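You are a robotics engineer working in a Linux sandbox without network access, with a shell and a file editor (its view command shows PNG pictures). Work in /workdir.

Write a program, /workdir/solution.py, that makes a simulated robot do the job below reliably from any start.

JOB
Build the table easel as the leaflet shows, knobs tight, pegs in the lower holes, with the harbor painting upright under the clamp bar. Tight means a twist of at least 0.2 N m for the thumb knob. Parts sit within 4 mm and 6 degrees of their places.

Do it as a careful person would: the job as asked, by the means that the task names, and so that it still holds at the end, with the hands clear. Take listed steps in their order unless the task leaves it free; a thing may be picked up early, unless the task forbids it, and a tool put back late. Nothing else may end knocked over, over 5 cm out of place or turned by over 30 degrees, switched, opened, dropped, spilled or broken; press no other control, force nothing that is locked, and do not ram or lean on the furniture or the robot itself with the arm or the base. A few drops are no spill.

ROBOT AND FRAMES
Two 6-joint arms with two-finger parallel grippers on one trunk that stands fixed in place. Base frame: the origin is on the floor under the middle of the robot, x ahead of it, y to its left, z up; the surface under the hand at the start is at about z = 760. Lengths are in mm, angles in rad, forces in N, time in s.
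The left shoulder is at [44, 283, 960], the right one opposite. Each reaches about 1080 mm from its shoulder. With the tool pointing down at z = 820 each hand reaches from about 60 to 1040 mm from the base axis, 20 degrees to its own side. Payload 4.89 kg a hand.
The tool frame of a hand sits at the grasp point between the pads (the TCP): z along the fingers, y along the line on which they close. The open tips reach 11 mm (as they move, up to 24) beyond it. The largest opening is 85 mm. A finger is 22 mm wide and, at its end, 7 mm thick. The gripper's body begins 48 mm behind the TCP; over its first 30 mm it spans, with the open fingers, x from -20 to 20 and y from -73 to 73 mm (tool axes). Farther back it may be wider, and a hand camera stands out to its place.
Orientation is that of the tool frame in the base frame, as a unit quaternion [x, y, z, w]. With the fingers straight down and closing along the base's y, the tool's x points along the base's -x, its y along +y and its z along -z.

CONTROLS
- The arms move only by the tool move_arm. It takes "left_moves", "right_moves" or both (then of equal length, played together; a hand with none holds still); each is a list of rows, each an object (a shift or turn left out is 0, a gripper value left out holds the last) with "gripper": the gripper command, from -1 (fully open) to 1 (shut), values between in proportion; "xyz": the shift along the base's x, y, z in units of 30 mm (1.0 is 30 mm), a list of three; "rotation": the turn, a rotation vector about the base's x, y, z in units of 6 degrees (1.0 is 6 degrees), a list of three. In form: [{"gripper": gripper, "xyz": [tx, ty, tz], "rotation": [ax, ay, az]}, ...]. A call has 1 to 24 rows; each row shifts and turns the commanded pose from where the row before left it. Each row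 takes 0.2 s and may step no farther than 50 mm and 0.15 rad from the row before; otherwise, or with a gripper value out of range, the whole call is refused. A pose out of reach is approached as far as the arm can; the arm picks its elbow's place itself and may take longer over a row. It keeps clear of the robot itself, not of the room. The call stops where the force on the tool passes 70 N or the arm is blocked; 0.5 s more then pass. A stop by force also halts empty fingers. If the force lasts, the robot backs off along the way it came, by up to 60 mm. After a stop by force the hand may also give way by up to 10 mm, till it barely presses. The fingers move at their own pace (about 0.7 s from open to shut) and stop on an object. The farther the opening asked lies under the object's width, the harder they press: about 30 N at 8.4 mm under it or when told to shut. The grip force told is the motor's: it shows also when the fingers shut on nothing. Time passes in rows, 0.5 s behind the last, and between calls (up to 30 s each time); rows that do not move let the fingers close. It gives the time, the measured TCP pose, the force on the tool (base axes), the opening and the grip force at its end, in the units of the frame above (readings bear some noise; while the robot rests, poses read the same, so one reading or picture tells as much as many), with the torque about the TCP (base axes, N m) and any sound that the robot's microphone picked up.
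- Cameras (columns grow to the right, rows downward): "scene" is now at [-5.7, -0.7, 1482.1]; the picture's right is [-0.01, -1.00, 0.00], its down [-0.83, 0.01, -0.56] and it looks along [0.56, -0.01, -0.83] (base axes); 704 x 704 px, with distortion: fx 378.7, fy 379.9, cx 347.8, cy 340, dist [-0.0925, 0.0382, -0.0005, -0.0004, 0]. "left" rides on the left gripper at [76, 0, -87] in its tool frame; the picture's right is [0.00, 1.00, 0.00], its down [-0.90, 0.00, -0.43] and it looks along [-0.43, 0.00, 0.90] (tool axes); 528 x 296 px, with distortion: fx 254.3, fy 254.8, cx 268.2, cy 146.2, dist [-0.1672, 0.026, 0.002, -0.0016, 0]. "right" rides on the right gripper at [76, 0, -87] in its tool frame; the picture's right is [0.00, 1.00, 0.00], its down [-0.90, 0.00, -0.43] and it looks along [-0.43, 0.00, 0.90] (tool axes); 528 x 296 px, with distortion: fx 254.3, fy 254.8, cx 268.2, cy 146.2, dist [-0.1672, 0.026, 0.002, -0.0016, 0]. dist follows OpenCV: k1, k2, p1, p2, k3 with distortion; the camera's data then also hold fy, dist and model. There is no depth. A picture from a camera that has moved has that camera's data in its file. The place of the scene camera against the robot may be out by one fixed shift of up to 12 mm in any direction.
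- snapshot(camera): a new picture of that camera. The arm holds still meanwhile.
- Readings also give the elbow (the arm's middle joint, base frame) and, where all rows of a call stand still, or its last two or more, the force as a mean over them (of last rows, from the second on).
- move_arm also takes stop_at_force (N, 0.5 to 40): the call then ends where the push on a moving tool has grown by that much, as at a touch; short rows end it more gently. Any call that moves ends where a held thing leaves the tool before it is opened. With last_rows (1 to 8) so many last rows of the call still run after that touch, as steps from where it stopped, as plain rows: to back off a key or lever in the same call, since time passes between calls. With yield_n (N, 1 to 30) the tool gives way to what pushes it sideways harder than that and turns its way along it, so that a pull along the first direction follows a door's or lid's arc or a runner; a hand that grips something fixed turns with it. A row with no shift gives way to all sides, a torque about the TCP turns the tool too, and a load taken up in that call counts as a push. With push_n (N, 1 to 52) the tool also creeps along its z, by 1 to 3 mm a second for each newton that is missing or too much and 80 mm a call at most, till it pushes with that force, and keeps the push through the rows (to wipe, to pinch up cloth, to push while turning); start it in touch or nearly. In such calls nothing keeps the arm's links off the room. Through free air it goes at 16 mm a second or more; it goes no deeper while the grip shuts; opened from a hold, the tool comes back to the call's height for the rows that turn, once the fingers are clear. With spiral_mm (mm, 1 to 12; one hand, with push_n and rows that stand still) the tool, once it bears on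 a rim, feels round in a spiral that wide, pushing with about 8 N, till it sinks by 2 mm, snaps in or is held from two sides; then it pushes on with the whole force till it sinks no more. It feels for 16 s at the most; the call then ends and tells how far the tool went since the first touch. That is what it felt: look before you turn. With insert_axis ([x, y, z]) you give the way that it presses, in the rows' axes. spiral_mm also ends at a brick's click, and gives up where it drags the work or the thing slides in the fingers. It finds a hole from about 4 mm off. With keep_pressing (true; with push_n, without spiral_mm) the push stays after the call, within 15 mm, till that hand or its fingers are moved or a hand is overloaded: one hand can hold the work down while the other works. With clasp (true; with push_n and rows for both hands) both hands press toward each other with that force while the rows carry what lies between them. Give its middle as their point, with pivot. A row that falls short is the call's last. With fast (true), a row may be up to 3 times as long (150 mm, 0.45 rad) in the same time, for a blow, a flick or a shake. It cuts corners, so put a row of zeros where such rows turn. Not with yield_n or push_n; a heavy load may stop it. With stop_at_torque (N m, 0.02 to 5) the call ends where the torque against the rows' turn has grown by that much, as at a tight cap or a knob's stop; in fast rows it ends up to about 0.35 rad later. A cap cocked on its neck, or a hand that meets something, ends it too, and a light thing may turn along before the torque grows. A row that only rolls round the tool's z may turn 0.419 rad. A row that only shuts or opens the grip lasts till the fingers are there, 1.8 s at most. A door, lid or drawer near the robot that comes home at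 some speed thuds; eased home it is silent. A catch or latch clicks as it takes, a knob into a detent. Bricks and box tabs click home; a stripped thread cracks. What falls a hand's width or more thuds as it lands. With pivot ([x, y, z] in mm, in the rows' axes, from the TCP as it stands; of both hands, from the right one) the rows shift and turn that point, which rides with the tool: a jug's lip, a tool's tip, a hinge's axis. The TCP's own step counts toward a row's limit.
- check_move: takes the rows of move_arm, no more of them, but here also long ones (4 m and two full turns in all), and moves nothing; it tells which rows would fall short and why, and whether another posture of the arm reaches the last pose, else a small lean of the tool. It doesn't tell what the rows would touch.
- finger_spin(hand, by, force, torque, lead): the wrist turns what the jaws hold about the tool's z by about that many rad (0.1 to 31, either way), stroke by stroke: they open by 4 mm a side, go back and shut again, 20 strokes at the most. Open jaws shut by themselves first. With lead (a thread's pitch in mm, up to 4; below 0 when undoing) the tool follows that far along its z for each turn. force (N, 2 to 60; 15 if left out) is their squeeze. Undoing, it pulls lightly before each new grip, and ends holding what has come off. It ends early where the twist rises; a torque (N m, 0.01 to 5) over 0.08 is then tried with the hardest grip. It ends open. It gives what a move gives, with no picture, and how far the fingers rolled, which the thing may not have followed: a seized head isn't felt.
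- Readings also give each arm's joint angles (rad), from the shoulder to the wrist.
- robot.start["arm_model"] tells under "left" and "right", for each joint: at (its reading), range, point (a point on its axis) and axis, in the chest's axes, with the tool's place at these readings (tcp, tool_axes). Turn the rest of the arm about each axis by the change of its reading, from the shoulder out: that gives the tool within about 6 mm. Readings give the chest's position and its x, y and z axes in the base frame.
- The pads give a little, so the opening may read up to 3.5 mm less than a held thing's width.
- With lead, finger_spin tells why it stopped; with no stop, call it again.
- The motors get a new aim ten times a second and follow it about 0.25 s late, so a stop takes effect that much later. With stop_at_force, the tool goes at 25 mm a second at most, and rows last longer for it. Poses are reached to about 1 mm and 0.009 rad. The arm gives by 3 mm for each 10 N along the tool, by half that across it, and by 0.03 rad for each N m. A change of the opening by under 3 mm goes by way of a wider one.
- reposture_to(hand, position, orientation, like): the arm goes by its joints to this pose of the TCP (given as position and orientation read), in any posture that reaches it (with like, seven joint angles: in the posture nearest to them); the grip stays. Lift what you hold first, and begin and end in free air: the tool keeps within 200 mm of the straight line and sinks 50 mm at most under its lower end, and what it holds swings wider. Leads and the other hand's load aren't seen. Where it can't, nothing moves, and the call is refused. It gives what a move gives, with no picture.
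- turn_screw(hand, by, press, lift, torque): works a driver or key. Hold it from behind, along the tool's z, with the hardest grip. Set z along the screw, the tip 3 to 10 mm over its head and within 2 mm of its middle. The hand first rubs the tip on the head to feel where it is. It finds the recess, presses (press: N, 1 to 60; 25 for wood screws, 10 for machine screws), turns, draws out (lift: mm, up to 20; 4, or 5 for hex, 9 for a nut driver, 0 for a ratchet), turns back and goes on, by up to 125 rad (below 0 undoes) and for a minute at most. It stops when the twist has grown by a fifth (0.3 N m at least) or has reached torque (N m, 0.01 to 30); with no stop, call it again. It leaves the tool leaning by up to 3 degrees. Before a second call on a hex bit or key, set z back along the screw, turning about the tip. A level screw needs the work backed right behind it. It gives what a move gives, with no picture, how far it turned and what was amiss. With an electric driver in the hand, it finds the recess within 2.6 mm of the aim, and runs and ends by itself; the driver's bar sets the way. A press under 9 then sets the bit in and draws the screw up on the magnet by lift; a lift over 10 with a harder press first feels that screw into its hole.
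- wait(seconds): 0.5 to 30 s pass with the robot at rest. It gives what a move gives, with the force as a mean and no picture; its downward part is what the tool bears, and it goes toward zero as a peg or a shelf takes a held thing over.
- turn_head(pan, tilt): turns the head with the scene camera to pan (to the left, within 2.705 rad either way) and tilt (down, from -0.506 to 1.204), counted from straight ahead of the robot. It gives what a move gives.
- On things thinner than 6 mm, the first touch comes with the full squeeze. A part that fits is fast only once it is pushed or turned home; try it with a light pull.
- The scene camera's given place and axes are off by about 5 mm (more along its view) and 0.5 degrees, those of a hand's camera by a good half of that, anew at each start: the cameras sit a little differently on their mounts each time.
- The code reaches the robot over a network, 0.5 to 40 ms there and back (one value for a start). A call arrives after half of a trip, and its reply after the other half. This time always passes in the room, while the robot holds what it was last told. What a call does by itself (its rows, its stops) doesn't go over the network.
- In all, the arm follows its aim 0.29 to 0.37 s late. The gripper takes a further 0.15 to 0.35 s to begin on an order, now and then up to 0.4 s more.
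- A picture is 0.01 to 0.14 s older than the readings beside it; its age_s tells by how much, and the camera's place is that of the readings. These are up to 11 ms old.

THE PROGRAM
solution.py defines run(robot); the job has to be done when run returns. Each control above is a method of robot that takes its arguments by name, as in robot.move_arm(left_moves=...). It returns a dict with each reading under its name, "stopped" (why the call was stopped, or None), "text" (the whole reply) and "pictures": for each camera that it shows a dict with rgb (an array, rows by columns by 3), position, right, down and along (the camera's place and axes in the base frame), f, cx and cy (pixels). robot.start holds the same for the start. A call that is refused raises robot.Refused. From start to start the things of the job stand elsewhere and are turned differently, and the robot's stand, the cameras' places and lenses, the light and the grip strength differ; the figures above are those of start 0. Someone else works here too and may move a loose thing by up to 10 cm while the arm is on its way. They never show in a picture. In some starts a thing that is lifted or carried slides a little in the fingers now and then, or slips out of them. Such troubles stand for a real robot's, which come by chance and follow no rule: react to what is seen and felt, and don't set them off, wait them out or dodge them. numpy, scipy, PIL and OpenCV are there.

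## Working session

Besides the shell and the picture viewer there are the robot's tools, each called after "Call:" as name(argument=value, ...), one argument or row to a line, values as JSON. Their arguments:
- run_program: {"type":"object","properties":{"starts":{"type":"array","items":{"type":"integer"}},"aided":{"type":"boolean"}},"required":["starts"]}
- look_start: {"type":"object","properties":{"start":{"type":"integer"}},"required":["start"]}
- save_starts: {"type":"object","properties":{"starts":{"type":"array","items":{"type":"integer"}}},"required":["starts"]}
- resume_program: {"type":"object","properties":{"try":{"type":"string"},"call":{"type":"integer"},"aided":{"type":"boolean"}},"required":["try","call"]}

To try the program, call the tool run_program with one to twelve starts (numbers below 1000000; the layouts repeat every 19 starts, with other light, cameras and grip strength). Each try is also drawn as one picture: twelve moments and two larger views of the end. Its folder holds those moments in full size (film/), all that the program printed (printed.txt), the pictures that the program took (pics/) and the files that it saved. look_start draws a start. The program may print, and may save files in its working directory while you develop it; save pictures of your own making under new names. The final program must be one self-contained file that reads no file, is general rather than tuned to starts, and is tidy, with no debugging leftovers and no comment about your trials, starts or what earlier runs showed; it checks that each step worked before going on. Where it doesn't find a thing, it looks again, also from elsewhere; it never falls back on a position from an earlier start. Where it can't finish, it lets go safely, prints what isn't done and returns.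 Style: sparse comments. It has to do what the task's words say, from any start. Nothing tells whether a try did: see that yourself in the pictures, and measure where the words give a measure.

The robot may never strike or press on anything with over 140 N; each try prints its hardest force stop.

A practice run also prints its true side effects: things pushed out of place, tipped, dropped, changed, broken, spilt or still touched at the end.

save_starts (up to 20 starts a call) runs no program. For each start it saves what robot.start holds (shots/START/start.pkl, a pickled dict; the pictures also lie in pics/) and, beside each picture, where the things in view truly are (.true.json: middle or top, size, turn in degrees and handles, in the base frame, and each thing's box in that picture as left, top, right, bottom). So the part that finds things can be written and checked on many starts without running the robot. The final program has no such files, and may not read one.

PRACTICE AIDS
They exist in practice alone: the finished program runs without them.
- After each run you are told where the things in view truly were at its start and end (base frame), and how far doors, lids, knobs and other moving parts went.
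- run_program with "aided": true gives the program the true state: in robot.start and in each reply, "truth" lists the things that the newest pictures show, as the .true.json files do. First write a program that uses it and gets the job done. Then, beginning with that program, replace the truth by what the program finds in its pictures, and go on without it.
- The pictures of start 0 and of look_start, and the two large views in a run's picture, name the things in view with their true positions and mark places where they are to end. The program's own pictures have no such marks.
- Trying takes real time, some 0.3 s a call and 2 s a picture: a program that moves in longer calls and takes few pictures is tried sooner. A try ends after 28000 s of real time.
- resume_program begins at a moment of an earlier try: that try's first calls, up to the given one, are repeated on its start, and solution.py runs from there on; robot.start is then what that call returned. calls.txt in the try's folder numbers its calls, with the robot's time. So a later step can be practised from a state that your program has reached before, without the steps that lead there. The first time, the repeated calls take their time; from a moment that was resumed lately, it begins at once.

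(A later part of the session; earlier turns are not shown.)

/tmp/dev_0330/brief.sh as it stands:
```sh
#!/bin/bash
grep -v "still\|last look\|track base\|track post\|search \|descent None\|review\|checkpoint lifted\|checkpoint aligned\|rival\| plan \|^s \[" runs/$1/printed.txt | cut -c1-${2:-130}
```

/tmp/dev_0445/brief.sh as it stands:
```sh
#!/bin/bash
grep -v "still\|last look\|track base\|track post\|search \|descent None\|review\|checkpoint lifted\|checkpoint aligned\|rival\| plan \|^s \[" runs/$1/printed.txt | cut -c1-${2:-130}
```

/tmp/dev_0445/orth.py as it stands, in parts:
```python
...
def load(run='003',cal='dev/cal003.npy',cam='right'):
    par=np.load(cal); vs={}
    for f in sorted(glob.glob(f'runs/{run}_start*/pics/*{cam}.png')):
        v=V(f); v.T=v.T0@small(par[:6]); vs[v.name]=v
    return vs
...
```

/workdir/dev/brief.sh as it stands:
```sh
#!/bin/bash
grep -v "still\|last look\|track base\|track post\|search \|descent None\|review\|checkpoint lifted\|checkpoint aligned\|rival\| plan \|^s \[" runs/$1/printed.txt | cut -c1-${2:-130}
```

```bash
cd /workdir && cat dev/p6_arm.py; cat dev/x_dev.py; cat dev/planA
```

```text
# ---------------------------------------------------------------- arms

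class Arm:
    def __init__(self, cell, name):
        self.cell, self.name = cell, name
        self.side = 1 if name == "left" else -1
        self.chain = Chain(cell.robot.start["arm_model"][name], np.array(cell.reading["chest position"]))
        self.link_solids = self.chain.solids()
        self.camera = Camera()
        self.aim, self.parking = self.tool, pose((420, 420 * self.side, 1010), DOWN)
        self.parked = self.solid_at(self.parking).grown(14)
        self.held, self.grip, self.held_width = None, np.eye(4), 0.0

    def read(self, what):
        return np.array(self.cell.reading[f"{self.name}_{what}"], float)

    @property
    def other(self):
        return self.cell.arms["right" if self.name == "left" else "left"]

    @property
    def tool(self):
        return pose(self.read("position"), Rotation.from_quat(self.read("orientation")).as_matrix())

    @property
    def width(self):
        return int(np.clip(np.round(self.read("width")), 0, 85))

    @property
    def joints(self):
        return self.read("joint angles")[Chain.MOVING]

    @property
    def grasp(self):
        return Grasp(inv(self.grip), self.held_width)

    def links(self, q):
        frames = self.chain.links(q)
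        return [solid.at(frames[i]) for i, solid in self.link_solids]

    def solid(self):
        return sum(self.links(self.joints), hand_solid(self.width).at(self.tool))

    def solid_at(self, tool):
        q = self.chain.solve(tool)
        return sum([] if q is None else self.links(q), hand_solid(self.width).at(tool))

    def surroundings(self, without=(), other_arm=True):
        things = self.cell.obstacles(without=(self.held, *without))
        return things + self.other.solid().grown(14) if other_arm else things

    def clearance(self, tool, things, width=None, q=None, load=None):
        """The least gap between the arm at this pose and the given things; very negative when out of reach."""
        q = self.chain.solve(tool) if q is None else q
        if self.chain.margin(q) < 0.04:
            return -100.0
        upper, fore, *wrist = self.links(q)
        hand = hand_solid(self.width if width is None else width).at(tool)
        if load is not None:
            hand += load.at(tool)
        return min(hand.distance(things), sum(wrist, fore).distance(things) - 8, 3 * hand.distance(fore + upper) - 12)

    def slack(self, tool, things, width):
        """Like clearance, but the pads may come four times as near."""
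        q = self.chain.solve(tool)
        if self.chain.margin(q) < 0.12:
            return -100.0
        upper, fore, *wrist = self.links(q)
        return min(hand_slack(tool, things, width), sum(wrist, fore).distance(things) - 10,
                   HOUSING.at(tool).distance(fore + upper) - 12)

    def load(self):
        return self.held.solid().at(inv(self.tool)) if self.held else None

    def command(self, rows, **options):
        stopped = self.cell.call("move_arm", **{self.name + "_moves": rows}, **options)["stopped"]
        if stopped or gap(self.aim, self.tool)[0] > 8:
            self.aim = self.tool
        self.confirm_hold()
        return stopped

    def play(self, poses, **options):
        """Runs through the poses; gives the reason if it was stopped."""
        for first in range(0, len(poses), 24):
            rows = []
            for T in poses[first:first + 24]:
                rows.append({"xyz": ((T[:3, 3] - self.aim[:3, 3]) / 30).tolist(),
                             "rotation": (np.degrees(rotvec(T[:3, :3] @ self.aim[:3, :3].T)) / 6).tolist()})
                self.aim = T
            stopped = self.command(rows, **options)
            if stopped:
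                return stopped
        return None

    def trim(self):
        """Takes in half of the arm's present error; all of it would set the sticking joints hunting."""
        self.aim = between(self.aim, self.tool, 0.5)

    def glide(self, goal, step=20.0, **options):
        self.trim()
        return self.play(straight(self.aim, goal, step), **options)

    def slide(self, shift, step=20.0, **options):
        return self.play(straight(self.aim, shifted(self.aim, shift), step), **options)

    def settle(self, goal, point=None, within=0.5):
        """Goes to the goal and works off what the point that rides with the tool is then out by."""
        point = goal[:3, 3] if point is None else point
        self.trim()
        self.play(straight(self.aim, goal, 10.0) + [goal])
        for _ in range(3):
            miss = point - apply(self.tool @ inv(goal), point)
            if np.linalg.norm(miss) < within:
                break
            self.play([shifted(self.aim, 0.7 * miss)] * 2)

    def open_to(self, width):
        self.command([{"gripper": float(np.clip((42.5 - width) / 43.2, -1, 1)) if width < 85 else -1.0}])

    def shut(self):
        self.command([{"gripper": 1.0}])
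        return float(self.read("width"))

    def confirm_hold(self):
        if self.held and self.read("width") < self.held_width - min(3.0, 0.6 * self.held_width):
            part, self.held = self.held, None
            part.lost = True
            raise Trouble(f"the {part.name} slipped out of the fingers")

    def leg(self, start, goal, free):
        """Poses along a line, with the wrist turning the way that its joints allow; None if it is not free."""
        qa, qb = self.chain.solve(start), self.chain.solve(goal)
        if qa is None or qb is None:
            return None
        count = int(max(2, gap(start, goal)[0] / 28, np.abs(qb - qa)[3:].sum() / 0.11)) + 1
        poses = [None] * count
        for i in sorted(range(count), key=lambda i: (i % 4 != 2, i)):
            s = (i + 1) / count
            blend = qa + (qb - qa) * s
            T = pose(start[:3, 3] + (goal[:3, 3] - start[:3, 3]) * s, self.chain.forward(blend)[:3, :3])
            q = self.chain.solve(T)
            if q is None or np.abs(q - blend).max() > 1.0 or not free(T, q):
                return None
            poses[i] = T
        return poses[:-1] + [goal]

    def escapes(self, end, free, random):
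        """Poses around a tight spot that can be reached from it."""
        shifts = (random.uniform([-150, -100, -20], [20, 100, 120]) - random.uniform(0, 110) * end[:3, 2] for _ in range(200))
        spots = (shifted(end, shift * random.uniform(0.4, 1)) for shift in shifts)
        return list(itertools.islice((T for T in spots if free(T) and self.leg(end, T, free)), 8)) or [end]

    def detours(self, start, goal, free):
        yield []
        top = max(start[2, 3], goal[2, 3])
        for rise, back in [(0, 0), (50, 0), (0, 90), (120, 0), (60, 90), (200, 0), (130, 130), (280, 50)]:
            ends = [pose(vec(T[0, 3] - back, T[1, 3], top + rise), T[:3, :3]) for T in (start, goal)]
            yield ends
            yield ends[:1]
            yield ends[1:]
        random = np.random.default_rng(0)
        escapes = [self.escapes(T, free, random) for T in (start, goal)]
        for _ in range(120):
            outs = [spots[random.integers(len(spots))] for spots in escapes]
            middle = pose(random.uniform([420, -250, 930], [680, 250, 1180]) + 200 * self.side * Y,
                          turn(Z, random.uniform(-90, 90)) @ DOWN)
            yield outs if random.random() < 0.3 else [outs[0], middle, outs[1]]

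    def route(self, goal):
        things, load, start = self.surroundings(), self.load(), self.tool
        ends = [(T[:3, 3], self.clearance(T, things, load=load)) for T in (start, goal)]
        if ends[1][1] < 0:
            return None

        def free(T, q=None):
            margin = min(max(room, -4) - 1 + 0.1 * np.linalg.norm(T[:3, 3] - end) for end, room in ends)
            return self.clearance(T, things, q=q, load=load) >= min(16.0, margin)

        for detour in self.detours(start, goal, free):
            if not all(free(T) for T in detour):
                continue
            legs = []
            for a, b in zip([start] + detour, detour + [goal]):
                if max(gap(a, b)) > 0.01:
                    legs.append(self.leg(a, b, free))
                    if legs[-1] is None:
                        break
            else:
                return legs
        return None

    def ease_out(self):
        """Feels its way out of a spot that is too tight for any route to start from."""
        things, load = self.surroundings(), self.load()
        shifts = [10 * unit(way) for way in itertools.product((-1, 0, 1), repeat=3) if any(way)]
        for _ in range(5):
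            if self.clearance(self.tool, things, load=load) > -4:
                return
            best = max(shifts, key=lambda shift: self.clearance(shifted(self.tool, shift), things, load=load) + 0.2 * shift[2])
            log("ease out", self.name, self.clearance(self.tool, things, load=load), best)
            if self.slide(best, 2.5, stop_at_force=5.0):
                return

    def travel_to_any(self, goals):
        """Goes to the first of the goals to which there is a free way; tells whether there was one."""
        self.ease_out()
        for goal in goals[:8]:
            legs = self.route(goal)
            if legs is not None:
                self.follow(legs, goal)
                return True
        return False

    def travel(self, goal):
        if not self.travel_to_any([goal]):
            raise Trouble(f"the {self.name} hand has no free way")

    def follow(self, legs, goal):
        self.trim()
        poses = [self.aim]
        for leg in legs:
            for i, T in enumerate(leg):
                poses += straight(poses[-1], T, 15.0 if i in (0, len(leg) - 1) else 45.0)
            poses.append(poses[-1])
        stopped = self.play(poses[1:])
        off, tilt = gap(self.tool, goal)
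        if stopped or off > 8 or tilt > 3:
            self.cell.call("wait", seconds=1.0)
            self.confirm_hold()
            raise Trouble(f"the {self.name} hand did not arrive ({stopped or 'it fell short'})")

    def park(self):
        """Makes way for the other arm; with a load it stays over the table."""
        if self.held:
            spots = [apply(self.cell.leaflet.T, (-self.side * aside, -190, up)) for aside in (400, 320) for up in (200, 280)]
            goals = [pose(spot, turn(Z, yaw) @ self.tool[:3, :3]) for spot in spots for yaw in (0, 35 * self.side)]
        else:
            goals = [self.parking]
        if max(gap(self.tool, goals[0])) > 10 and not self.travel_to_any(goals):
            raise Trouble(f"the {self.name} hand cannot make way")


def hand_slack(tool, things, width):
    return min(4 * pads(round(width)).at(tool).distance(things, 5), (linkage(round(width)) + HOUSING).at(tool).distance(things, 20))


def backed(tool, distance):
    return shifted(tool, -distance * tool[:3, 2])


def between(A, B, share):
    twist = Rotation.from_rotvec(rotvec(B[:3, :3] @ A[:3, :3].T) * share).as_matrix()
    return pose(A[:3, 3] + (B[:3, 3] - A[:3, 3]) * share, twist @ A[:3, :3])


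def straight(start, goal, step):
    distance, degrees = gap(start, goal)
    count = int(max(distance / step, degrees / min(8.0, 0.4 * step))) + 1
    return [between(start, goal, (i + 1) / count) for i in range(count)]


def looking_at(target, yaw, tilt, distance):
    """The tool pose whose camera looks at the target, leaning from the vertical toward the heading yaw."""
    rotation = turn(Z, yaw) @ turn(Y, CAMERA_PITCH - tilt) @ DOWN
    return pose(target - rotation @ (MOUNT[:3, 2] * distance + CAMERA_AT), rotation)


import pickle, base64, time, traceback
np.set_printoptions(precision=2, suppress=True, linewidth=200)
COUNT = [0]
NOW = [0]
def log(*a):
    out = []
    for i, x in enumerate(a):
        if isinstance(x, Fit):
            D = inv(a[i + 1]) @ x.T
            draw(x, a[0])
            out.append("sup %.2f weak %.2f len %d d=%s r=%s" % (x.support, x.weakest, x.length, D[:3, 3].round(1), np.degrees(rotvec(D[:3, :3])).round(1)))
        elif isinstance(x, np.ndarray) and x.shape == (4, 4):
            if i == 0 or not isinstance(a[i - 1], Fit):
                out.append("%s r=%s" % (x[:3, 3].round(1), np.degrees(rotvec(x[:3, :3])).round(1)))
        elif isinstance(x, tuple):
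            out.append(str(np.array(x)))
        elif isinstance(x, (float, np.floating)):
            out.append("%.2f" % x)
        else:
            out.append(str(x))
    print("[%d %ds]" % (COUNT[0], NOW[0]), *out, flush=True)
_Fit_init = Fit.__init__
def _init(self, part, start, views, *a, **k):
    self.part, self.views, self.args = part, views, (start, a, k)
    _Fit_init(self, part, start, views, *a, **k)
Fit.__init__ = _init
DRAW, CELL = [True], [None]
def draw(fit, name):
    if not DRAW[0]:
        return
    P = CELL[0].parts
    if fit.part in P:
        pickle.dump(dict(part=P.index(fit.part), T=fit.T, args=fit.args, sums=[v.rgb.sum() for v in fit.views], views=[(v.given, vars(v.camera), vars(v.blockers), {P.index(p): vars(b) for p, b in v.things.items() if p in P}) for v in fit.views]),
                    open("fit_%04d_%s_%d.pkl" % (COUNT[0], name.replace(" ", ""), P.index(fit.part)), "wb"))
    ims = []
    for v in fit.views[:4]:
        im = np.clip(255 * (v.rgb / 255.) ** 0.8 * 1.15, 0, 255).astype(np.uint8)
        im = cv2.resize(im, None, fx=2, fy=2, interpolation=cv2.INTER_CUBIC)
        e = edge_evidence(fit.part, fit.T, v, 2.5)
        if e is not None:
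            uv = (v.project(apply(fit.T, e[0])) + .5) * 2 - .5
            m = (e[4] * np.exp(-.5 * (e[3] / np.maximum(1, .6 / e[2])[:, None]) ** 2)).max(1)
            for p, k, r in zip(uv, m, e[5]):
                cv2.circle(im, tuple(int(t) for t in np.round(p * 16)), 20, ((0, 255, 0) if r else (0, 255, 255)) if k > .4 else ((255, 0, 255) if r else (0, 0, 255)), -1, cv2.LINE_AA, 4)
        ims.append(im[::-1, ::-1])
    if ims and len({i.shape for i in ims}) == 1:
        ims += [ims[0] * 0] * (len(ims) == 3)
        im = np.hstack(ims) if len(ims) < 3 else np.vstack([np.hstack(ims[:2]), np.hstack(ims[2:])])
        cv2.imwrite("fit_%04d_%s_%d.jpg" % (COUNT[0], name.replace(" ", ""), P.index(fit.part) if fit.part in P else 99), im[:, :, ::-1], [cv2.IMWRITE_JPEG_QUALITY, 80])
_call = Cell.call
def call(self, name, **k):
    COUNT[0] += 1
    CELL[0] = self
    r = _call(self, name, **k)
    NOW[0] = r.get("time", NOW[0])
    if NOW[0] > LIMIT:
        raise RuntimeError("dev time limit")
    if r["stopped"] and "as much as was asked" not in r["stopped"] and name != "finger_spin":
        log("STOP", name, r["stopped"])
    if "heard" in r["text"] or "sound" in r["text"]:
        log("SOUND", [l for l in r["text"].split("\n") if "heard" in l or "sound" in l])
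    return r
Cell.call = call
def checkpoint(cell, name):
    cell.call("wait", seconds=0.5)
    P = cell.parts
    state = dict(count=COUNT[0], reading={k: v for k, v in cell.reading.items() if k.startswith(("left_", "right_", "chest"))}, parts=[(p.T, p.placed, [P.index(c) for c in p.carried]) for p in P], leaflet=cell.leaflet.T,
                 fixtures=vars(cell.fixtures), model=cell.robot.start["arm_model"],
                 arms={n: (vars(a.camera), P.index(a.held) if a.held else None, a.grip, a.held_width) for n, a in cell.arms.items()})
    pickle.dump(state, open("state_%04d.pkl" % COUNT[0], "wb"))
    log("== checkpoint", name)
def restore(cell):
    if not STATE:
        return False
    s, P = STATE, cell.parts
    COUNT[0] = s["count"]
    for p, (T, placed, carried) in zip(P, s["parts"]):
        p.T, p.placed, p.carried = T, placed, [P[i] for i in carried]
    cell.leaflet.T, cell.fixtures, cell.unknown = s["leaflet"], Boxes(**s["fixtures"]), Boxes()
    F = cell.fixtures
    cell.boards = [pose(c - 4 * Z, R) for c, R, h in zip(F.centres, F.rotations, F.halves) if h[0] > 100]
    for n, (cam, held, grip, width) in s["arms"].items():
        a = cell.arms[n]
        vars(a.camera).update(cam)
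        a.held, a.grip, a.held_width = None if held is None else P[held], grip, width
    return True
_measure = measure
SKIP = [True]
def measure(cell, joint):
    skip, SKIP[0] = SKIP[0] and any(a.held for a in cell.arms.values()), False
    if not skip:
        _measure(cell, joint)
_free_hands = free_hands
def free_hands(cell, **k):
    checkpoint(cell, "trouble")
    _free_hands(cell, **k)
_mount = mount
GO_ON = True
ATTEMPTS, LIMIT = 4, 3700
def mount(cell, joint):
    try:
        _mount(cell, joint)
    except Trouble as e:
        if not GO_ON:
            raise
        log("GAVE UP", e)
_run = run
def run(robot):
    if STATE:
        robot.start["arm_model"] = STATE["model"]
    try:
        _run(robot)
    except Exception:
        print("\n".join(l for l in traceback.format_exc().split("\n") if "~~" not in l and "^^" not in l)[-900:])
    log("cpu", time.process_time())
    open("done.txt", "w").write("x")
    print(".\n" * TAIL)
{14:{0:['early'],4:['hover'],7:['hover'],8:['early'],10:['nudge']},
 15:{1:['early'],3:['early'],5:['early'],8:['hover'],9:['hover']},
 7:{-1:['moved'],6:['mid'],7:['mid'],8:['mid'],10:['hover']},
 6:{0:['hover'],2:['hover'],3:['moved'],4:['mid'],8:['nudge','early'],9:['early']}}
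```

```bash
cd /workdir && cat dev/mk_drop.py; bash dev/brief.sh 016_start15 150 | wc -l; bash dev/brief.sh 016_start15 150 | grep -v "^\.$" | grep -v "\] enter\|\] touch\|\] descent" | head -230
```

```text
import pickle,sys,numpy as np
W=pickle.load(open('/workdir/dev/worlds.pkl','rb'))
plan=eval(open(sys.argv[1]).read())
keys={n:np.r_[W[n][0][:2,3],W[n][5][:2,3],W[n][10][:2,3]+W[n][11][:2,3]].round().tolist() for n in plan}
open('/workdir/dev/e_drop.py','w').write('\nKEYS = %r\nDROPS = %r\n'%(keys,plan)+'''
LAYOUT, TODO, STEPS = [], {}, []
_joints = joints
def joints(cell):
    key = np.r_[cell.base.T[:2, 3], cell.top.T[:2, 3], cell.knobs[0].T[:2, 3] + cell.knobs[1].T[:2, 3]]
    LAYOUT.append(min(KEYS, key=lambda n: np.linalg.norm(key - KEYS[n])))
    log("layout", LAYOUT)
    STEPS[:] = _joints(cell)
    for k, how in DROPS[LAYOUT[0]].items():
        TODO[STEPS[k].part if k >= 0 else cell.base] = list(how)
    return list(STEPS)
def due(part, *kinds):
    return TODO.get(part) and TODO[part][0] in kinds and TODO[part].pop(0)
def drop(arm, poses=()):
    part, arm.held = arm.held, None
    log("INJECTED DROP", part.name, part.T)
    rows = [{"gripper": float((42.5 - arm.width - 8) / 43.2)}]
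    for T in poses:
        rows.append({"xyz": ((T[:3, 3] - arm.aim[:3, 3]) / 30).tolist(), "rotation": (np.degrees(rotvec(T[:3, :3] @ arm.aim[:3, :3].T)) / 6).tolist()})
        arm.aim = T
    arm.command(rows)
    part.move(arm.tool @ arm.grip)
    arm.shut()
    part.lost = True
    raise Trouble("injected")
_play = Arm.play
def play(arm, poses, **options):
    if arm.held and not options and len(poses) > 14 and sys._getframe(1).f_code.co_name == "follow":
        how = due(arm.held, "early", "mid")
        if how:
            k = 9 if how == "early" else max(10, int(0.6 * len(poses)))
            _play(arm, poses[:k])
            drop(arm, poses[k:k + 3])
    return _play(arm, poses, **options)
Arm.play = play
_bring = bring
def bring(cell, joint, arm):
    _bring(cell, joint, arm)
    if due(joint.part, "hover"):
        drop(arm)
    if due(joint.part, "fakeshift"):
        fake_move(cell.base)
def fake_move(part):
    log("INJECTED MOVE", part.name)
    about = pose(part.middle)
    part.move(about @ pose((-45, 55 * np.sign(part.middle[1]), 0), turn(Z, 18)) @ inv(about) @ part.T)
_take = take
def take(cell, arm, part, grasp):
    if due(part, "moved"):
        log("INJECTED MOVE", part.name)
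        part.move(shifted(part.T, vec(-60, -50 * np.sign(part.middle[1]), 6)))
    return _take(cell, arm, part, grasp)
_measure0 = measure
def measure(cell, joint):
    if due(cell.base, "moved"):
        fake_move(cell.base)
    _measure0(cell, joint)
_fetch = fetch
def fetch(cell, part, path):
    if not cell.holder(part) and due(part, "nudge"):
        cell.inspect(part)
        dislodge(cell, part)
    return _fetch(cell, part, path)
_candidates = Cell.candidates
def candidates(self, part, views, x, y):
    log("views", part.name, Fit(part, part.T, views, RESTING, (3,)), part.T)
    return _candidates(self, part, views, x, y)
Cell.candidates = candidates
import sys
''')
207
[48 98s] layout [15]
[49 129s] == checkpoint socket rail
[62 158s] track socket rail sup 0.65 weak 0.62 len 2444 d=[ 0.1 -0.3  0.3] r=[-0.4 -0.1 -0.1]
[78 184s] shut 29.90 30 [-0.2 -1.  -0.4]
[87 202s] grip socket rail sup 0.58 weak 0.55 len 1103 d=[-1.3  2.   1. ] r=[0.6 0.5 0.1]
[87 202s] align 2.61 [-1.25  2.23 44.99] 0.67
[91 206s] grip socket rail sup 0.54 weak 0.50 len 874 d=[0.  0.2 0.1] r=[ 0.1  0.1 -0.2]
[91 206s] align 0.21 [ 0.29 -0.05  8.08] 0.31
[99 220s] home stopped [ 0.23 -0.52  0.6 ] [-1.5  1.6  3.4] [ 0.13  0.1  -0.09]
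[107 226s] seat socket rail sup 0.58 weak 0.54 len 915 d=[-0.7 -1.3  0.1] r=[-0.2  0.   0. ]
[107 226s] result [-0.72 -1.27  0.15] 0.19
[108 228s] == checkpoint knob
[126 272s] track knob sup 0.74 weak 0.71 len 567 d=[-0.3 -0.2  0.7] r=[-2.1  0.1 -0. ]
[139 295s] shut 26.70 26 [ 0.6  0.3 -0.8]
[143 301s] INJECTED DROP knob [ 621.9 -211.4  822.4] r=[ -0.2  -0.5 -23.5]
Trying again: injected.
[146 306s] == checkpoint trouble
[177 375s] views knob sup 0.03 weak 0.02 len 463 d=[-1.2 -1.1 -0.7] r=[ 0.1  0.4 -0.1]
[177 375s] refind knob None [ 619.3 -130.2  764.5] r=[0. 0. 0.] None
[177 375s] refind knob sup 0.78 weak 0.76 len 479 d=[  8.2 -86.2  31.5] r=[  15.9  -30.1 -128.2] 229.11
[187 424s] track knob sup 0.60 weak 0.41 len 492 d=[-0.4 -1.5  2.8] r=[-6.4 -0.8 -0.1]
[203 454s] shut 27.10 26 [-1.1  0.3  0.2]
[212 470s] grip knob sup 0.75 weak 0.66 len 230 d=[-0.7  0.4 -0. ] r=[ 0.  0. -0.]
[212 470s] align 0.53 [ 0.81  0.25 41.95] 0.18
[217 475s] grip knob sup 0.79 weak 0.73 len 216 d=[0.3 0.2 0.3] r=[ 0. -0.  0.]
[217 475s] align 0.29 [-0.28  0.02  9.59] 0.22
[226 494s] pull 5.20 [1.01 0.42 5.2 ] [ 3.9 -0.3  0.1] [-0.03  0.05 -0.01]
[230 562s] spin None : 16.406 [618.4  57.2 826.5] 3.40
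[231 626s] spin None : 15.708 [618.5  57.2 824.4] 1.30
[232 663s] spin the twist at the wrist rose to the torque asked for : 3.944
[236 665s] seat knob sup 0.74 weak 0.70 len 230 d=[-1.3 -0.1 -1. ] r=[-0. -0.  0.]
[236 665s] result [-1.3  -0.1  -0.95] 0.05
[237 667s] == checkpoint knob
[255 708s] track knob sup 0.68 weak 0.62 len 577 d=[1.1 0.9 0.3] r=[ 1.7 -2.8  0. ]
[269 734s] shut 26.90 26 [-0.2  0.2 -0.3]
[279 753s] grip knob sup 0.71 weak 0.63 len 252 d=[-0.   0.8 -0.4] r=[-0.1  0.2 -0. ]
[279 753s] align 1.36 [-0.81  1.54 43.2 ] 0.04
[284 757s] grip knob sup 0.74 weak 0.67 len 235 d=[-0.3 -0.2  0.3] r=[-0.1  0.  -0. ]
[284 757s] align 0.73 [-0.58 -0.74  8.78] 0.13
[292 774s] pull 4.88 [1.38 0.12 4.88] [3.6 2.  0. ] [-0.02  0.06  0.02]
[296 845s] spin None : 16.406 [826.5  38.7 827.2] 3.28
[297 911s] spin None : 15.708 [826.3  38.8 825.3] 1.38
[298 948s] spin the twist at the wrist rose to the torque asked for : 4.032
[302 950s] seat knob sup 0.66 weak 0.56 len 168 d=[-1.4 -0.4 -0.5] r=[-0. -0.  0.]
[302 950s] result [-1.42 -0.36 -0.51] 0.03
[303 951s] == checkpoint post
[327 997s] shut 30.00 30 [ 0.9 -5.4  0.9]
[352 1053s] track socket rail sup 0.57 weak 0.52 len 705 d=[ 0.1  0.5 -0.4] r=[ 0.7  0.2 -0. ]
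[375 1093s] shut 22.30 22 [-0.6  1.   1.1]
[379 1100s] INJECTED DROP post [645.8 122.3 837.6] r=[-68.1   7.1 -44.1]
Trying again: injected.
[382 1104s] == checkpoint trouble
[390 1119s] track socket rail sup 0.57 weak 0.52 len 697 d=[-0.3  0.  -0.1] r=[ 0.3 -0.1 -0. ]
[416 1186s] views post sup 0.10 weak 0.10 len 1494 d=[-2.   1.1 -0.6] r=[1.2 0.4 1.6]
[416 1186s] refind post sup 0.74 weak 0.73 len 2394 d=[73.9  9.8 35.1] r=[  9.5 -57.8   4.8] 1195.86
[416 1186s] refind post sup 0.74 weak 0.73 len 2394 d=[73.9  9.8 35.1] r=[  9.5 -57.8   4.8] 1192.80
[416 1186s] refind post sup 0.74 weak 0.73 len 2391 d=[73.9  9.8 35.1] r=[  9.5 -57.8   4.7] 1195.77
[443 1268s] shut 22.00 22 [-0.3  0.3  1.4]
[452 1285s] grip post sup 0.77 weak 0.71 len 680 d=[-1.6 -3.4 -0.5] r=[-0.6  0.4 -0.1]
[452 1285s] align 3.63 [-0.44 -1.29 41.45] 0.52
[457 1290s] grip post sup 0.78 weak 0.70 len 668 d=[-0.   0.4 -0.2] r=[-0.  -0.  -0.2]
[457 1290s] align 0.56 [0.85 0.58 8.61] 0.39
[471 1314s] home stopped [ 0.49  2.43 -0.62] [1.6 0.3 2.1] [-0.02 -0.21  0.04]
[479 1321s] seat post sup 0.77 weak 0.64 len 836 d=[ 1.  -0.  -0.6] r=[-1.2  0.4 -0.4]
[479 1321s] result [ 1.04 -0.04 -0.55] 1.32
[480 1322s] == checkpoint post
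[488 1341s] track socket rail sup 0.49 weak 0.45 len 816 d=[0.6 0.1 0. ] r=[ 0.1  0.  -0. ]
[513 1408s] views post sup 0.20 weak 0.13 len 1806 d=[-2.5  3.9  0. ] r=[-0.5 -0.1 13.7]
[513 1408s] refind post None [682.  825.3 775. ] r=[-69.3  69.3 -69.3] None
[513 1408s] refind post None [682.  825.3 775. ] r=[-69.3  69.3 -69.3] None
[513 1408s] refind post None [682.  825.3 775. ] r=[-69.3  69.3 -69.3] None
[555 1521s] views post sup 0.21 weak 0.14 len 2350 d=[-2.5  4.3  0. ] r=[-0.1  0.1 15. ]
[555 1521s] refind post None [682.  825.3 775. ] r=[-69.3  69.3 -69.3] None
[555 1521s] refind post None [682.  825.3 775. ] r=[-69.3  69.3 -69.3] None
[555 1521s] refind post None [682.  825.3 775. ] r=[-69.3  69.3 -69.3] None
[594 1630s] views post sup 0.21 weak 0.14 len 2753 d=[-2.2  4.4 -0. ] r=[-0.1  0.  15.7]
[594 1630s] refind post sup 0.64 weak 0.62 len 1014 d=[ 402.6    9.8 -100.7] r=[123.   13.2 119.2] 377.95
[594 1630s] refind post sup 0.64 weak 0.61 len 1014 d=[ 402.6    9.8 -100.7] r=[123.   13.1 119.2] 376.39
[594 1630s] refind post sup 0.68 weak 0.63 len 898 d=[ 402.2    9.  -100.2] r=[128.    2.3 124.5] 402.46
[618 1710s] shut 21.70 22 [0.6 2.1 3. ]
[628 1728s] grip post sup 0.79 weak 0.66 len 637 d=[-0.8 -1.  -0.1] r=[ 0.1  0.  -0.2]
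[628 1728s] align 1.12 [ 1.26 -0.97 40.79] 0.30
[632 1731s] grip post sup 0.79 weak 0.72 len 678 d=[ 0.1  0.2 -0.1] r=[ 0.4 -0.1 -0.3]
[632 1731s] align 0.29 [0.53 0.64 8.82] 0.73
[639 1746s] home None [-0.19  0.73 -1.77] [ 1.2 -0.3 11.5] [-0.01  0.07 -0.01]
[647 1753s] seat post sup 0.77 weak 0.70 len 721 d=[ 0.3 -0.1 -1.2] r=[-1.1  0.  -0.3]
[647 1753s] result [ 0.28 -0.12 -1.2 ] 1.13
[648 1755s] == checkpoint peg
[664 1793s] track peg sup 0.72 weak 0.56 len 354 d=[-0.3  0.2  0.4] r=[ 1.4  0.4 -1.1]
[680 1817s] shut 14.90 15 [-0.1 -0.4 -1. ]
[684 1823s] INJECTED DROP peg [702.8 -97.  856.5] r=[-11.9  -4.1 -95.4]
Trying again: injected.
[687 1828s] == checkpoint trouble
[718 1904s] views peg sup 0.02 weak 0.01 len 241 d=[-0.3 -0.1 -0.8] r=[-0.1  0.  -0.2]
[718 1904s] refind peg None [719.  -14.9 775. ] r=[ 0.  0. 90.] None
[718 1904s] refind peg None [719.  -14.9 775. ] r=[ 0.  0. 90.] None
[762 2001s] views peg sup 0.02 weak 0.01 len 387 d=[-0.7 -0.3 -1. ] r=[-0.  -0.  -0.4]
[762 2001s] refind peg sup 0.70 weak 0.60 len 553 d=[-69.4  63.    2.7] r=[ 88.3 -20.5 -18.9] 219.22
[762 2001s] refind peg sup 0.40 weak 0.37 len 136 d=[ 751.3 -159.5   -4.4] r=[-12.   -1.   -9.3] 14.03
[769 2027s] track peg sup 0.65 weak 0.52 len 267 d=[0.6 0.2 0.1] r=[-0.9  0.6 -1.3]
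[781 2061s] shut 7.40 7.70 [-0.4  0.1 -0.3]
[795 2091s] grip peg sup 0.65 weak 0.62 len 313 d=[0.5 0.4 0.3] r=[0.5 0.  0.2]
[800 2101s] grip peg sup 0.61 weak 0.60 len 305 d=[0.2 0.7 0.2] r=[-0.   0.   0.1]
[808 2114s] shut 14.70 15 [ 0.3 -0.2  0.4]
[821 2147s] grip peg sup 0.65 weak 0.50 len 145 d=[-0.2 -0.5 -0.1] r=[-0.4  0.   0.3]
[821 2147s] align 0.46 [ 1.06  1.42 43.83] 0.23
[828 2154s] grip peg sup 0.66 weak 0.48 len 142 d=[-0.2  0.2 -0. ] r=[-0.3  0.   0.3]
[828 2154s] align 0.34 [ 0.26 -0.24  9.08] 0.49
[836 2167s] home stopped [ 0.14 -0.16  0.02] [-1.7 -0.4  0.5] [-0.01  0.02  0.01]
[844 2173s] seat peg sup 0.67 weak 0.66 len 166 d=[ 0.1  0.4 -0.6] r=[ 0.7 -0.1  0.5]
[844 2173s] result [ 0.09 -0.62 -0.39] 0.89
[845 2175s] == checkpoint peg
[860 2216s] track peg sup 0.73 weak 0.57 len 362 d=[-0.4  0.5  0.4] r=[ 1.8  0.5 -1.4]
[876 2242s] shut 14.90 15 [-0.3 -0.1  0.2]
[885 2260s] grip peg sup 0.60 weak 0.48 len 137 d=[-0.3  0.4 -0.1] r=[-0.5  0.   0.1]
[885 2260s] align 0.55 [ 0.88 -0.04 42.26] 0.73
[890 2264s] grip peg sup 0.68 weak 0.51 len 132 d=[-0.  -0.2 -0.2] r=[-0.5  0.   0. ]
[890 2264s] align 0.39 [-0.26 -0.48  9.12] 0.49
[895 2275s] home stopped [ 0.12 -0.88  0.15] [-0.5  0.   0.7] [0.01 0.   0.02]
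[903 2281s] seat peg sup 0.61 weak 0.54 len 180 d=[ 0.1  0.3 -1.5] r=[ 0.3 -0.1 -0. ]
[903 2281s] result [ 0.08 -1.5  -0.29] 0.35
[904 2283s] == checkpoint ledge
[920 2320s] track ledge sup 0.75 weak 0.74 len 2052 d=[ 0.2  0.8 -0.5] r=[ 0.8  0.2 -0.2]
[938 2361s] shut 44.70 45 [-0.4  0.2  0.7]
[948 2381s] grip ledge sup 0.74 weak 0.72 len 786 d=[ 0.7 -1.5  0.2] r=[-0.6 -0.2  0.2]
[948 2381s] align 0.91 [ 1.17  0.   41.34] 1.18
[953 2386s] grip ledge sup 0.65 weak 0.59 len 835 d=[-0.3 -0.  -0.7] r=[-0.  -0.2 -0. ]
[953 2386s] align 1.10 [-0.42 -0.14  8.24] 0.13
[961 2409s] home stopped [ 0.65 -1.28 -0.55] [-0.9 -0.3  1.9] [ 0.08 -0.01  0.1 ]
[969 2417s] seat ledge sup 0.68 weak 0.57 len 662 d=[ 0.7 -0.8 -0.4] r=[-0.4 -0.3  0. ]
[969 2417s] result [ 0.69 -0.79 -0.45] 0.48
[970 2420s] == checkpoint painting
[986 2457s] track painting sup 0.67 weak 0.60 len 2542 d=[ 0.7  0.4 -0.3] r=[-1.1 -0.2  0. ]
[999 2483s] scoop down stopped [ -0.06 -10.23  -2.57] [1.5 0.8 0.7]
[1001 2487s] scoop in None [-0.06  2.27 -1.37] [-0.2 -0.8 -0.1]
[1005 2489s] scoop shut 10.40 [ 0.5 -1.2  3.7]
[1006 2494s] scoop up 3.60 [0.3 0.2 0.5]
[1019 2520s] grip painting sup 0.39 weak 0.33 len 1167 d=[ 2.  -0.4  1. ] r=[-0.2 -0.3  0.7]
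[1024 2530s] grip painting sup 0.56 weak 0.45 len 1270 d=[2.1 0.7 1.3] r=[-0.4 -0.  -0.1]
[1032 2544s] shut 4.00 4 [ 1.  -0.5  0.3]
[1041 2570s] INJECTED DROP painting [801.2  71.4 985.8] r=[ 57.2 -64.9 -80.9]
Trying again: injected.
[1044 2574s] == checkpoint trouble
[1049 2580s] seat painting sup 0.69 weak 0.63 len 1270 d=[-2.3 -0.9 -2.4] r=[ 0.8  0.3 -0. ]
[1049 2580s] result [-2.34  2.11 -1.46] 0.83
[1050 2581s] == checkpoint clamp bar
[1066 2616s] track clamp bar sup 0.70 weak 0.61 len 1470 d=[-0.   0.3  0.2] r=[0.5 0.4 0. ]
[1083 2650s] shut 41.10 40.80 [-0.2 -0.8 -0.5]
[1090 2668s] INJECTED DROP clamp bar [ 840.6   66.  1069.9] r=[ -8.6  11.3 -97.2]
[1091 2669s] SOUND ['heard: thud']
Trying again: injected.
[1093 2671s] == checkpoint trouble
[1096 2672s] seat clamp bar sup 0.05 weak 0.05 len 1009 d=[ 0.3 -0.2 -4.8] r=[-0.2 -2.7 -0.3]
[1104 2689s] seat clamp bar sup 0.07 weak 0.05 len 891 d=[-0.4  1.7 13.8] r=[ 0.6 -0.7 -1.2]
[1136 2769s] views clamp bar sup 0.15 weak 0.12 len 1243 d=[-0.5  0.3 -0.1] r=[ 1.6 -0.3 -0.6]
[1136 2769s] refind clamp bar sup 0.68 weak 0.59 len 2303 d=[60.2 -3.2 21.6] r=[ 47.3 -44.6 -87.5] 1085.54
[1136 2769s] refind clamp bar sup 0.68 weak 0.59 len 2303 d=[60.2 -3.2 21.6] r=[ 47.4 -44.6 -87.5] 1083.13
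[1136 2769s] refind clamp bar sup 0.68 weak 0.59 len 2303 d=[60.2 -3.2 21.6] r=[ 47.3 -44.6 -87.5] 1086.54
[1145 2826s] track clamp bar sup 0.66 weak 0.60 len 814 d=[ 0.5 -1.  -0.7] r=[-0.1  0.3 -0.9]
[1145 2826s] dislodge clamp bar [896.7  67.8 791.3] r=[ 47.9 -44.  -88.2]
[1156 2881s] nudge clamp bar None [-8.53 43.96 13.1 ] [ 0.6 -2.  -0.3]
[1166 2906s] track clamp bar sup 0.31 weak 0.24 len 562 d=[ 3.  -1.2 -4.7] r=[-1.6  0.4 -3.6]
[1166 2906s] dislodge clamp bar [890.9 104.2 793.1] r=[100.2  87.5  44.6]
[1175 2955s] nudge clamp bar None [ -8.1  -43.86  11.38] [1.  0.5 0.4]
[1185 2972s] track clamp bar sup 0.62 weak 0.59 len 858 d=[ 1.2 -0.5  6.2] r=[10.3 -0.7 -1.1]
[1185 2972s] dislodge clamp bar [897.5  64.8 779.2] r=[ 28.7 -33.9 -93. ]
Trying again: the clamp bar cannot be grasped where it lies.
[1186 2995s] == checkpoint trouble
[1205 3054s] track clamp bar sup 0.66 weak 0.64 len 884 d=[-2.5  1.6  1.6] r=[-0.3  0.7 -0.8]
[1205 3054s] dislodge clamp bar [898.   67.3 781.4] r=[ 29.4 -33.  -93.5]
Trying again: the clamp bar cannot be grasped where it lies.
[1206 3078s] == checkpoint trouble
[1224 3129s] track clamp bar sup 0.67 weak 0.62 len 882 d=[-0.5  0.1  0.1] r=[-0.2 -0.   0.1]
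[1224 3129s] dislodge clamp bar [898.   67.8 781.6] r=[ 29.1 -32.8 -93.5]
[1235 3180s] nudge clamp bar None [-7.81 41.32 17.39] [ 2.7 -2.8  3.3]
[1245 3203s] track clamp bar sup 0.28 weak 0.24 len 730 d=[ 0.1 -0.7 -3.4] r=[ 0.6  3.3 -1.5]
[1245 3203s] dislodge clamp bar [893.4 103.8 793.2] r=[102.3  89.4  42.5]
[1254 3254s] nudge clamp bar None [ -7.9  -44.07  10.67] [0.2 0.8 0. ]
[1265 3276s] track clamp bar sup 0.62 weak 0.55 len 847 d=[-0.3 -2.4  6.7] r=[12.4 -1.  -1.1]
[1265 3276s] dislodge clamp bar [897.8  64.3 777.6] r=[ 24.5 -29.4 -94.1]
Trying again: the clamp bar cannot be grasped where it lies.
[1265 3276s] GAVE UP the clamp bar is not in its place
[1266 3301s] == checkpoint top rail
[1285 3354s] track top rail sup 0.71 weak 0.62 len 1024 d=[ 0.1 -0.2  0.2] r=[-1.  -0.3 -0.4]
[1299 3379s] shut 27.90 28 [0.2 0.6 2. ]
[1309 3397s] grip top rail sup 0.79 weak 0.74 len 633 d=[-0.1 -0.6 -0.9] r=[-0.  -0.4 -0.7]
[1309 3397s] align 0.95 [ 0.5  -0.8  41.65] 0.80
[1315 3403s] grip top rail sup 0.82 weak 0.77 len 577 d=[ 0.3 -0.  -0.1] r=[-0.1  0.1 -0.2]
[1315 3403s] align 0.47 [ 0.14 -0.32  9.51] 0.35
[1321 3415s] home stopped [ 1.95 -1.19  0.52] [0.3 0.2 1. ] [ 0.02  0.01 -0.02]
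[1329 3421s] seat top rail sup 0.79 weak 0.72 len 475 d=[ 0.4 -0.6  0.8] r=[-0.5  0.   0.2]
[1329 3421s] result [ 0.42 -0.65  0.83] 0.54
[1330 3422s] == checkpoint end
[1341 3453s] == checkpoint trouble
The easel is built.
[1342 3459s] cpu 836.06
```

```bash
cd /workdir && grep "search\|track post\|rival post" runs/016_start15/printed.txt | head -30 | cut -c1-150; python - <<'E'
import json,glob
for f in sorted(glob.glob('/workdir/shots/15/**/*.true.json',recursive=True))[:1]:
    d=json.load(open(f)); print(f)
    print(json.dumps(d)[:1800])
E
```

```text
[48 98s] search base [  0.62   0.52 722.44  49.57 778.51]
[48 98s] search socket rail [  0.69   0.61 805.98 363.44 794.28]
[48 98s] search ledge [  0.75   0.65 739.72 364.91 786.8 ]
[48 98s] search post [  0.8    0.78 631.3  315.28 780.42]
[48 98s] search post [  0.5    0.46 802.03 825.28 764.22]
[48 98s] search top rail [   0.73    0.7   631.85 -199.98  786.92]
[48 98s] search clamp bar [   0.82    0.76  691.5  -199.92  779.24]
[48 98s] search painting [   0.66    0.48  785.51 -199.95  781.77]
[48 98s] search peg [   0.76    0.73  670.21 -314.18  775.19]
[48 98s] search peg [   0.74    0.73  669.96 -364.32  775.11]
[48 98s] search knob [   0.82    0.8   792.37 -439.23  768.7 ]
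[48 98s] search knob [   0.75    0.71  624.57 -426.84  768.52]
[48 98s] search board [   0.57    0.55  726.53 -249.23  762.82]
[48 98s] search board [  0.47   0.44 717.36 364.99 762.86]
[358 1067s] track post sup 0.81 weak 0.64 len 1148 d=[ 0.1  0.  -0.1] r=[ 0.1  0.  -3. ]
[358 1067s] rival post sup 0.81 weak 0.64 len 1148 d=[ 0.1 -0.  -0.1] r=[ 0.1  0.  -3.2] 645.68 643.28
[425 1241s] track post sup 0.77 weak 0.77 len 1050 d=[0.6 0.6 0.3] r=[ 0.3 -0.1 -0.9]
[425 1241s] rival post sup 0.78 weak 0.78 len 1054 d=[0.6 0.6 0.3] r=[ -0.1  -0.5 179. ] 562.11 568.81
[496 1360s] track post sup 0.22 weak 0.06 len 1283 d=[ 4.  -2.9  0. ] r=[ 0.8 -1.6  4.6]
[496 1360s] rival post sup 0.24 weak 0.10 len 1283 d=[ 2.7 -5.6  3.6] r=[-0.2 -0.5 88.2] -119.43 -89.15
[601 1675s] track post sup 0.76 weak 0.76 len 1306 d=[ 0.1 -0.3  0.3] r=[-0.1  0.1  1.7]
[601 1675s] rival post sup 0.76 weak 0.76 len 1306 d=[ 0.1 -0.3  0.3] r=[-0.1  0.1  1.7] 679.21 678.72
[656 1774s] track post sup 0.74 weak 0.71 len 744 d=[-0.7  0.5 -0.1] r=[ 0.  -0.4 -0.2]
[694 1841s] track post sup 0.77 weak 0.75 len 750 d=[-0.3  0.3 -0.1] r=[ 0.  -0.1  0. ]
[853 2200s] track post sup 0.80 weak 0.79 len 787 d=[-0.1  0.5  0.2] r=[-0.  -0.1  0. ]
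[913 2305s] track post sup 0.61 weak 0.50 len 374 d=[ 1.1  1.9 -0.8] r=[ 0.2  0.3 -0. ]
[913 2305s] track post sup 0.68 weak 0.53 len 375 d=[ 0.8  1.1 -0.8] r=[0.2 0.3 0.1]
[980 2444s] track post sup 0.77 weak 0.77 len 597 d=[-0.2 -0.4  0.4] r=[-0.2  0.  -0.3]
[980 2444s] track post sup 0.78 weak 0.76 len 644 d=[-1.3 -1.3  0. ] r=[-0.3 -0.1 -0.2]
[1059 2601s] track post sup 0.66 weak 0.63 len 408 d=[-0.3 -0.9 -0.5] r=[-0.1 -0.   0.1]
/workdir/shots/15/pics/000_left.true.json
{"time_s": 0.0, "things": [{"name": "easel base", "centre": [723.0, 49.0, 779.0], "size": [260.0, 170.0, 39.0], "yaw": -5.0, "tilt": 0, "foot_top_z": [760.0, 799.0], "box": [74, 55, 192, 211]}, {"name": "socket rail", "centre": [807.0, 363.0, 796.0], "size": [248.0, 41.0, 55.0], "yaw": -91.0, "tilt": 0, "foot_top_z": [768.0, 823.0], "box": [250, 173, 391, 213]}, {"name": "easel post", "centre": [632.0, 314.0, 781.0], "size": [240.0, 22.0, 14.0], "yaw": 90.0, "tilt": 3, "foot_top_z": [768.0, 795.0], "box": [215, 81, 380, 99]}, {"name": "stop peg", "centre": [671.0, -314.0, 775.0], "size": [15.0, 15.0, 42.0], "yaw": -90.0, "tilt": 90, "foot_top_z": [767.0, 784.0]}, {"name": "easel post", "centre": [579.0, 302.0, 767.0], "size": [240.0, 22.0, 14.0], "yaw": -91.0, "tilt": 0, "foot_top_z": [760.0, 774.0], "box": [206, 41, 375, 63]}, {"name": "stop peg", "centre": [671.0, -364.0, 775.0], "size": [15.0, 15.0, 42.0], "yaw": -90.0, "tilt": 90, "foot_top_z": [767.0, 784.0]}, {"name": "easel ledge", "centre": [740.0, 364.0, 787.0], "size": [190.0, 45.0, 23.0], "yaw": -91.0, "tilt": 0, "foot_top_z": [776.0, 799.0], "box": [268, 141, 389, 172]}, {"name": "harbor painting", "centre": [786.0, -200.0, 782.0], "size": [152.0, 102.0, 4.0], "yaw": -90.0, "tilt": 0, "foot_top_z": [780.0, 784.0], "box": [-4, 151, 71, 199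]}, {"name": "clamp bar", "centre": [692.0, -200.0, 780.0], "size": [144.0, 41.0, 20.0], "yaw": -90.0, "tilt": 0, "foot_top_z": [770.0, 790.0], "box": [-13, 117, 50, 144]}, {"name": "top rail", "centre": [633.0, -200.0, 787.0], "size": [136.0, 28.0, 22.0], "yaw": -90.0, "tilt": 0, "foot_top_z": [776.0, 798.0], "box": [-12, 89, 38, 112]}, {"name": "thumb knob", "centre": [794.0, -439.0, 770.0], "size": [27.0, 27.0, 21.0], "yaw": 140.0, "tilt": 0, "foot_top_z": [760.0, 781.0]}
```

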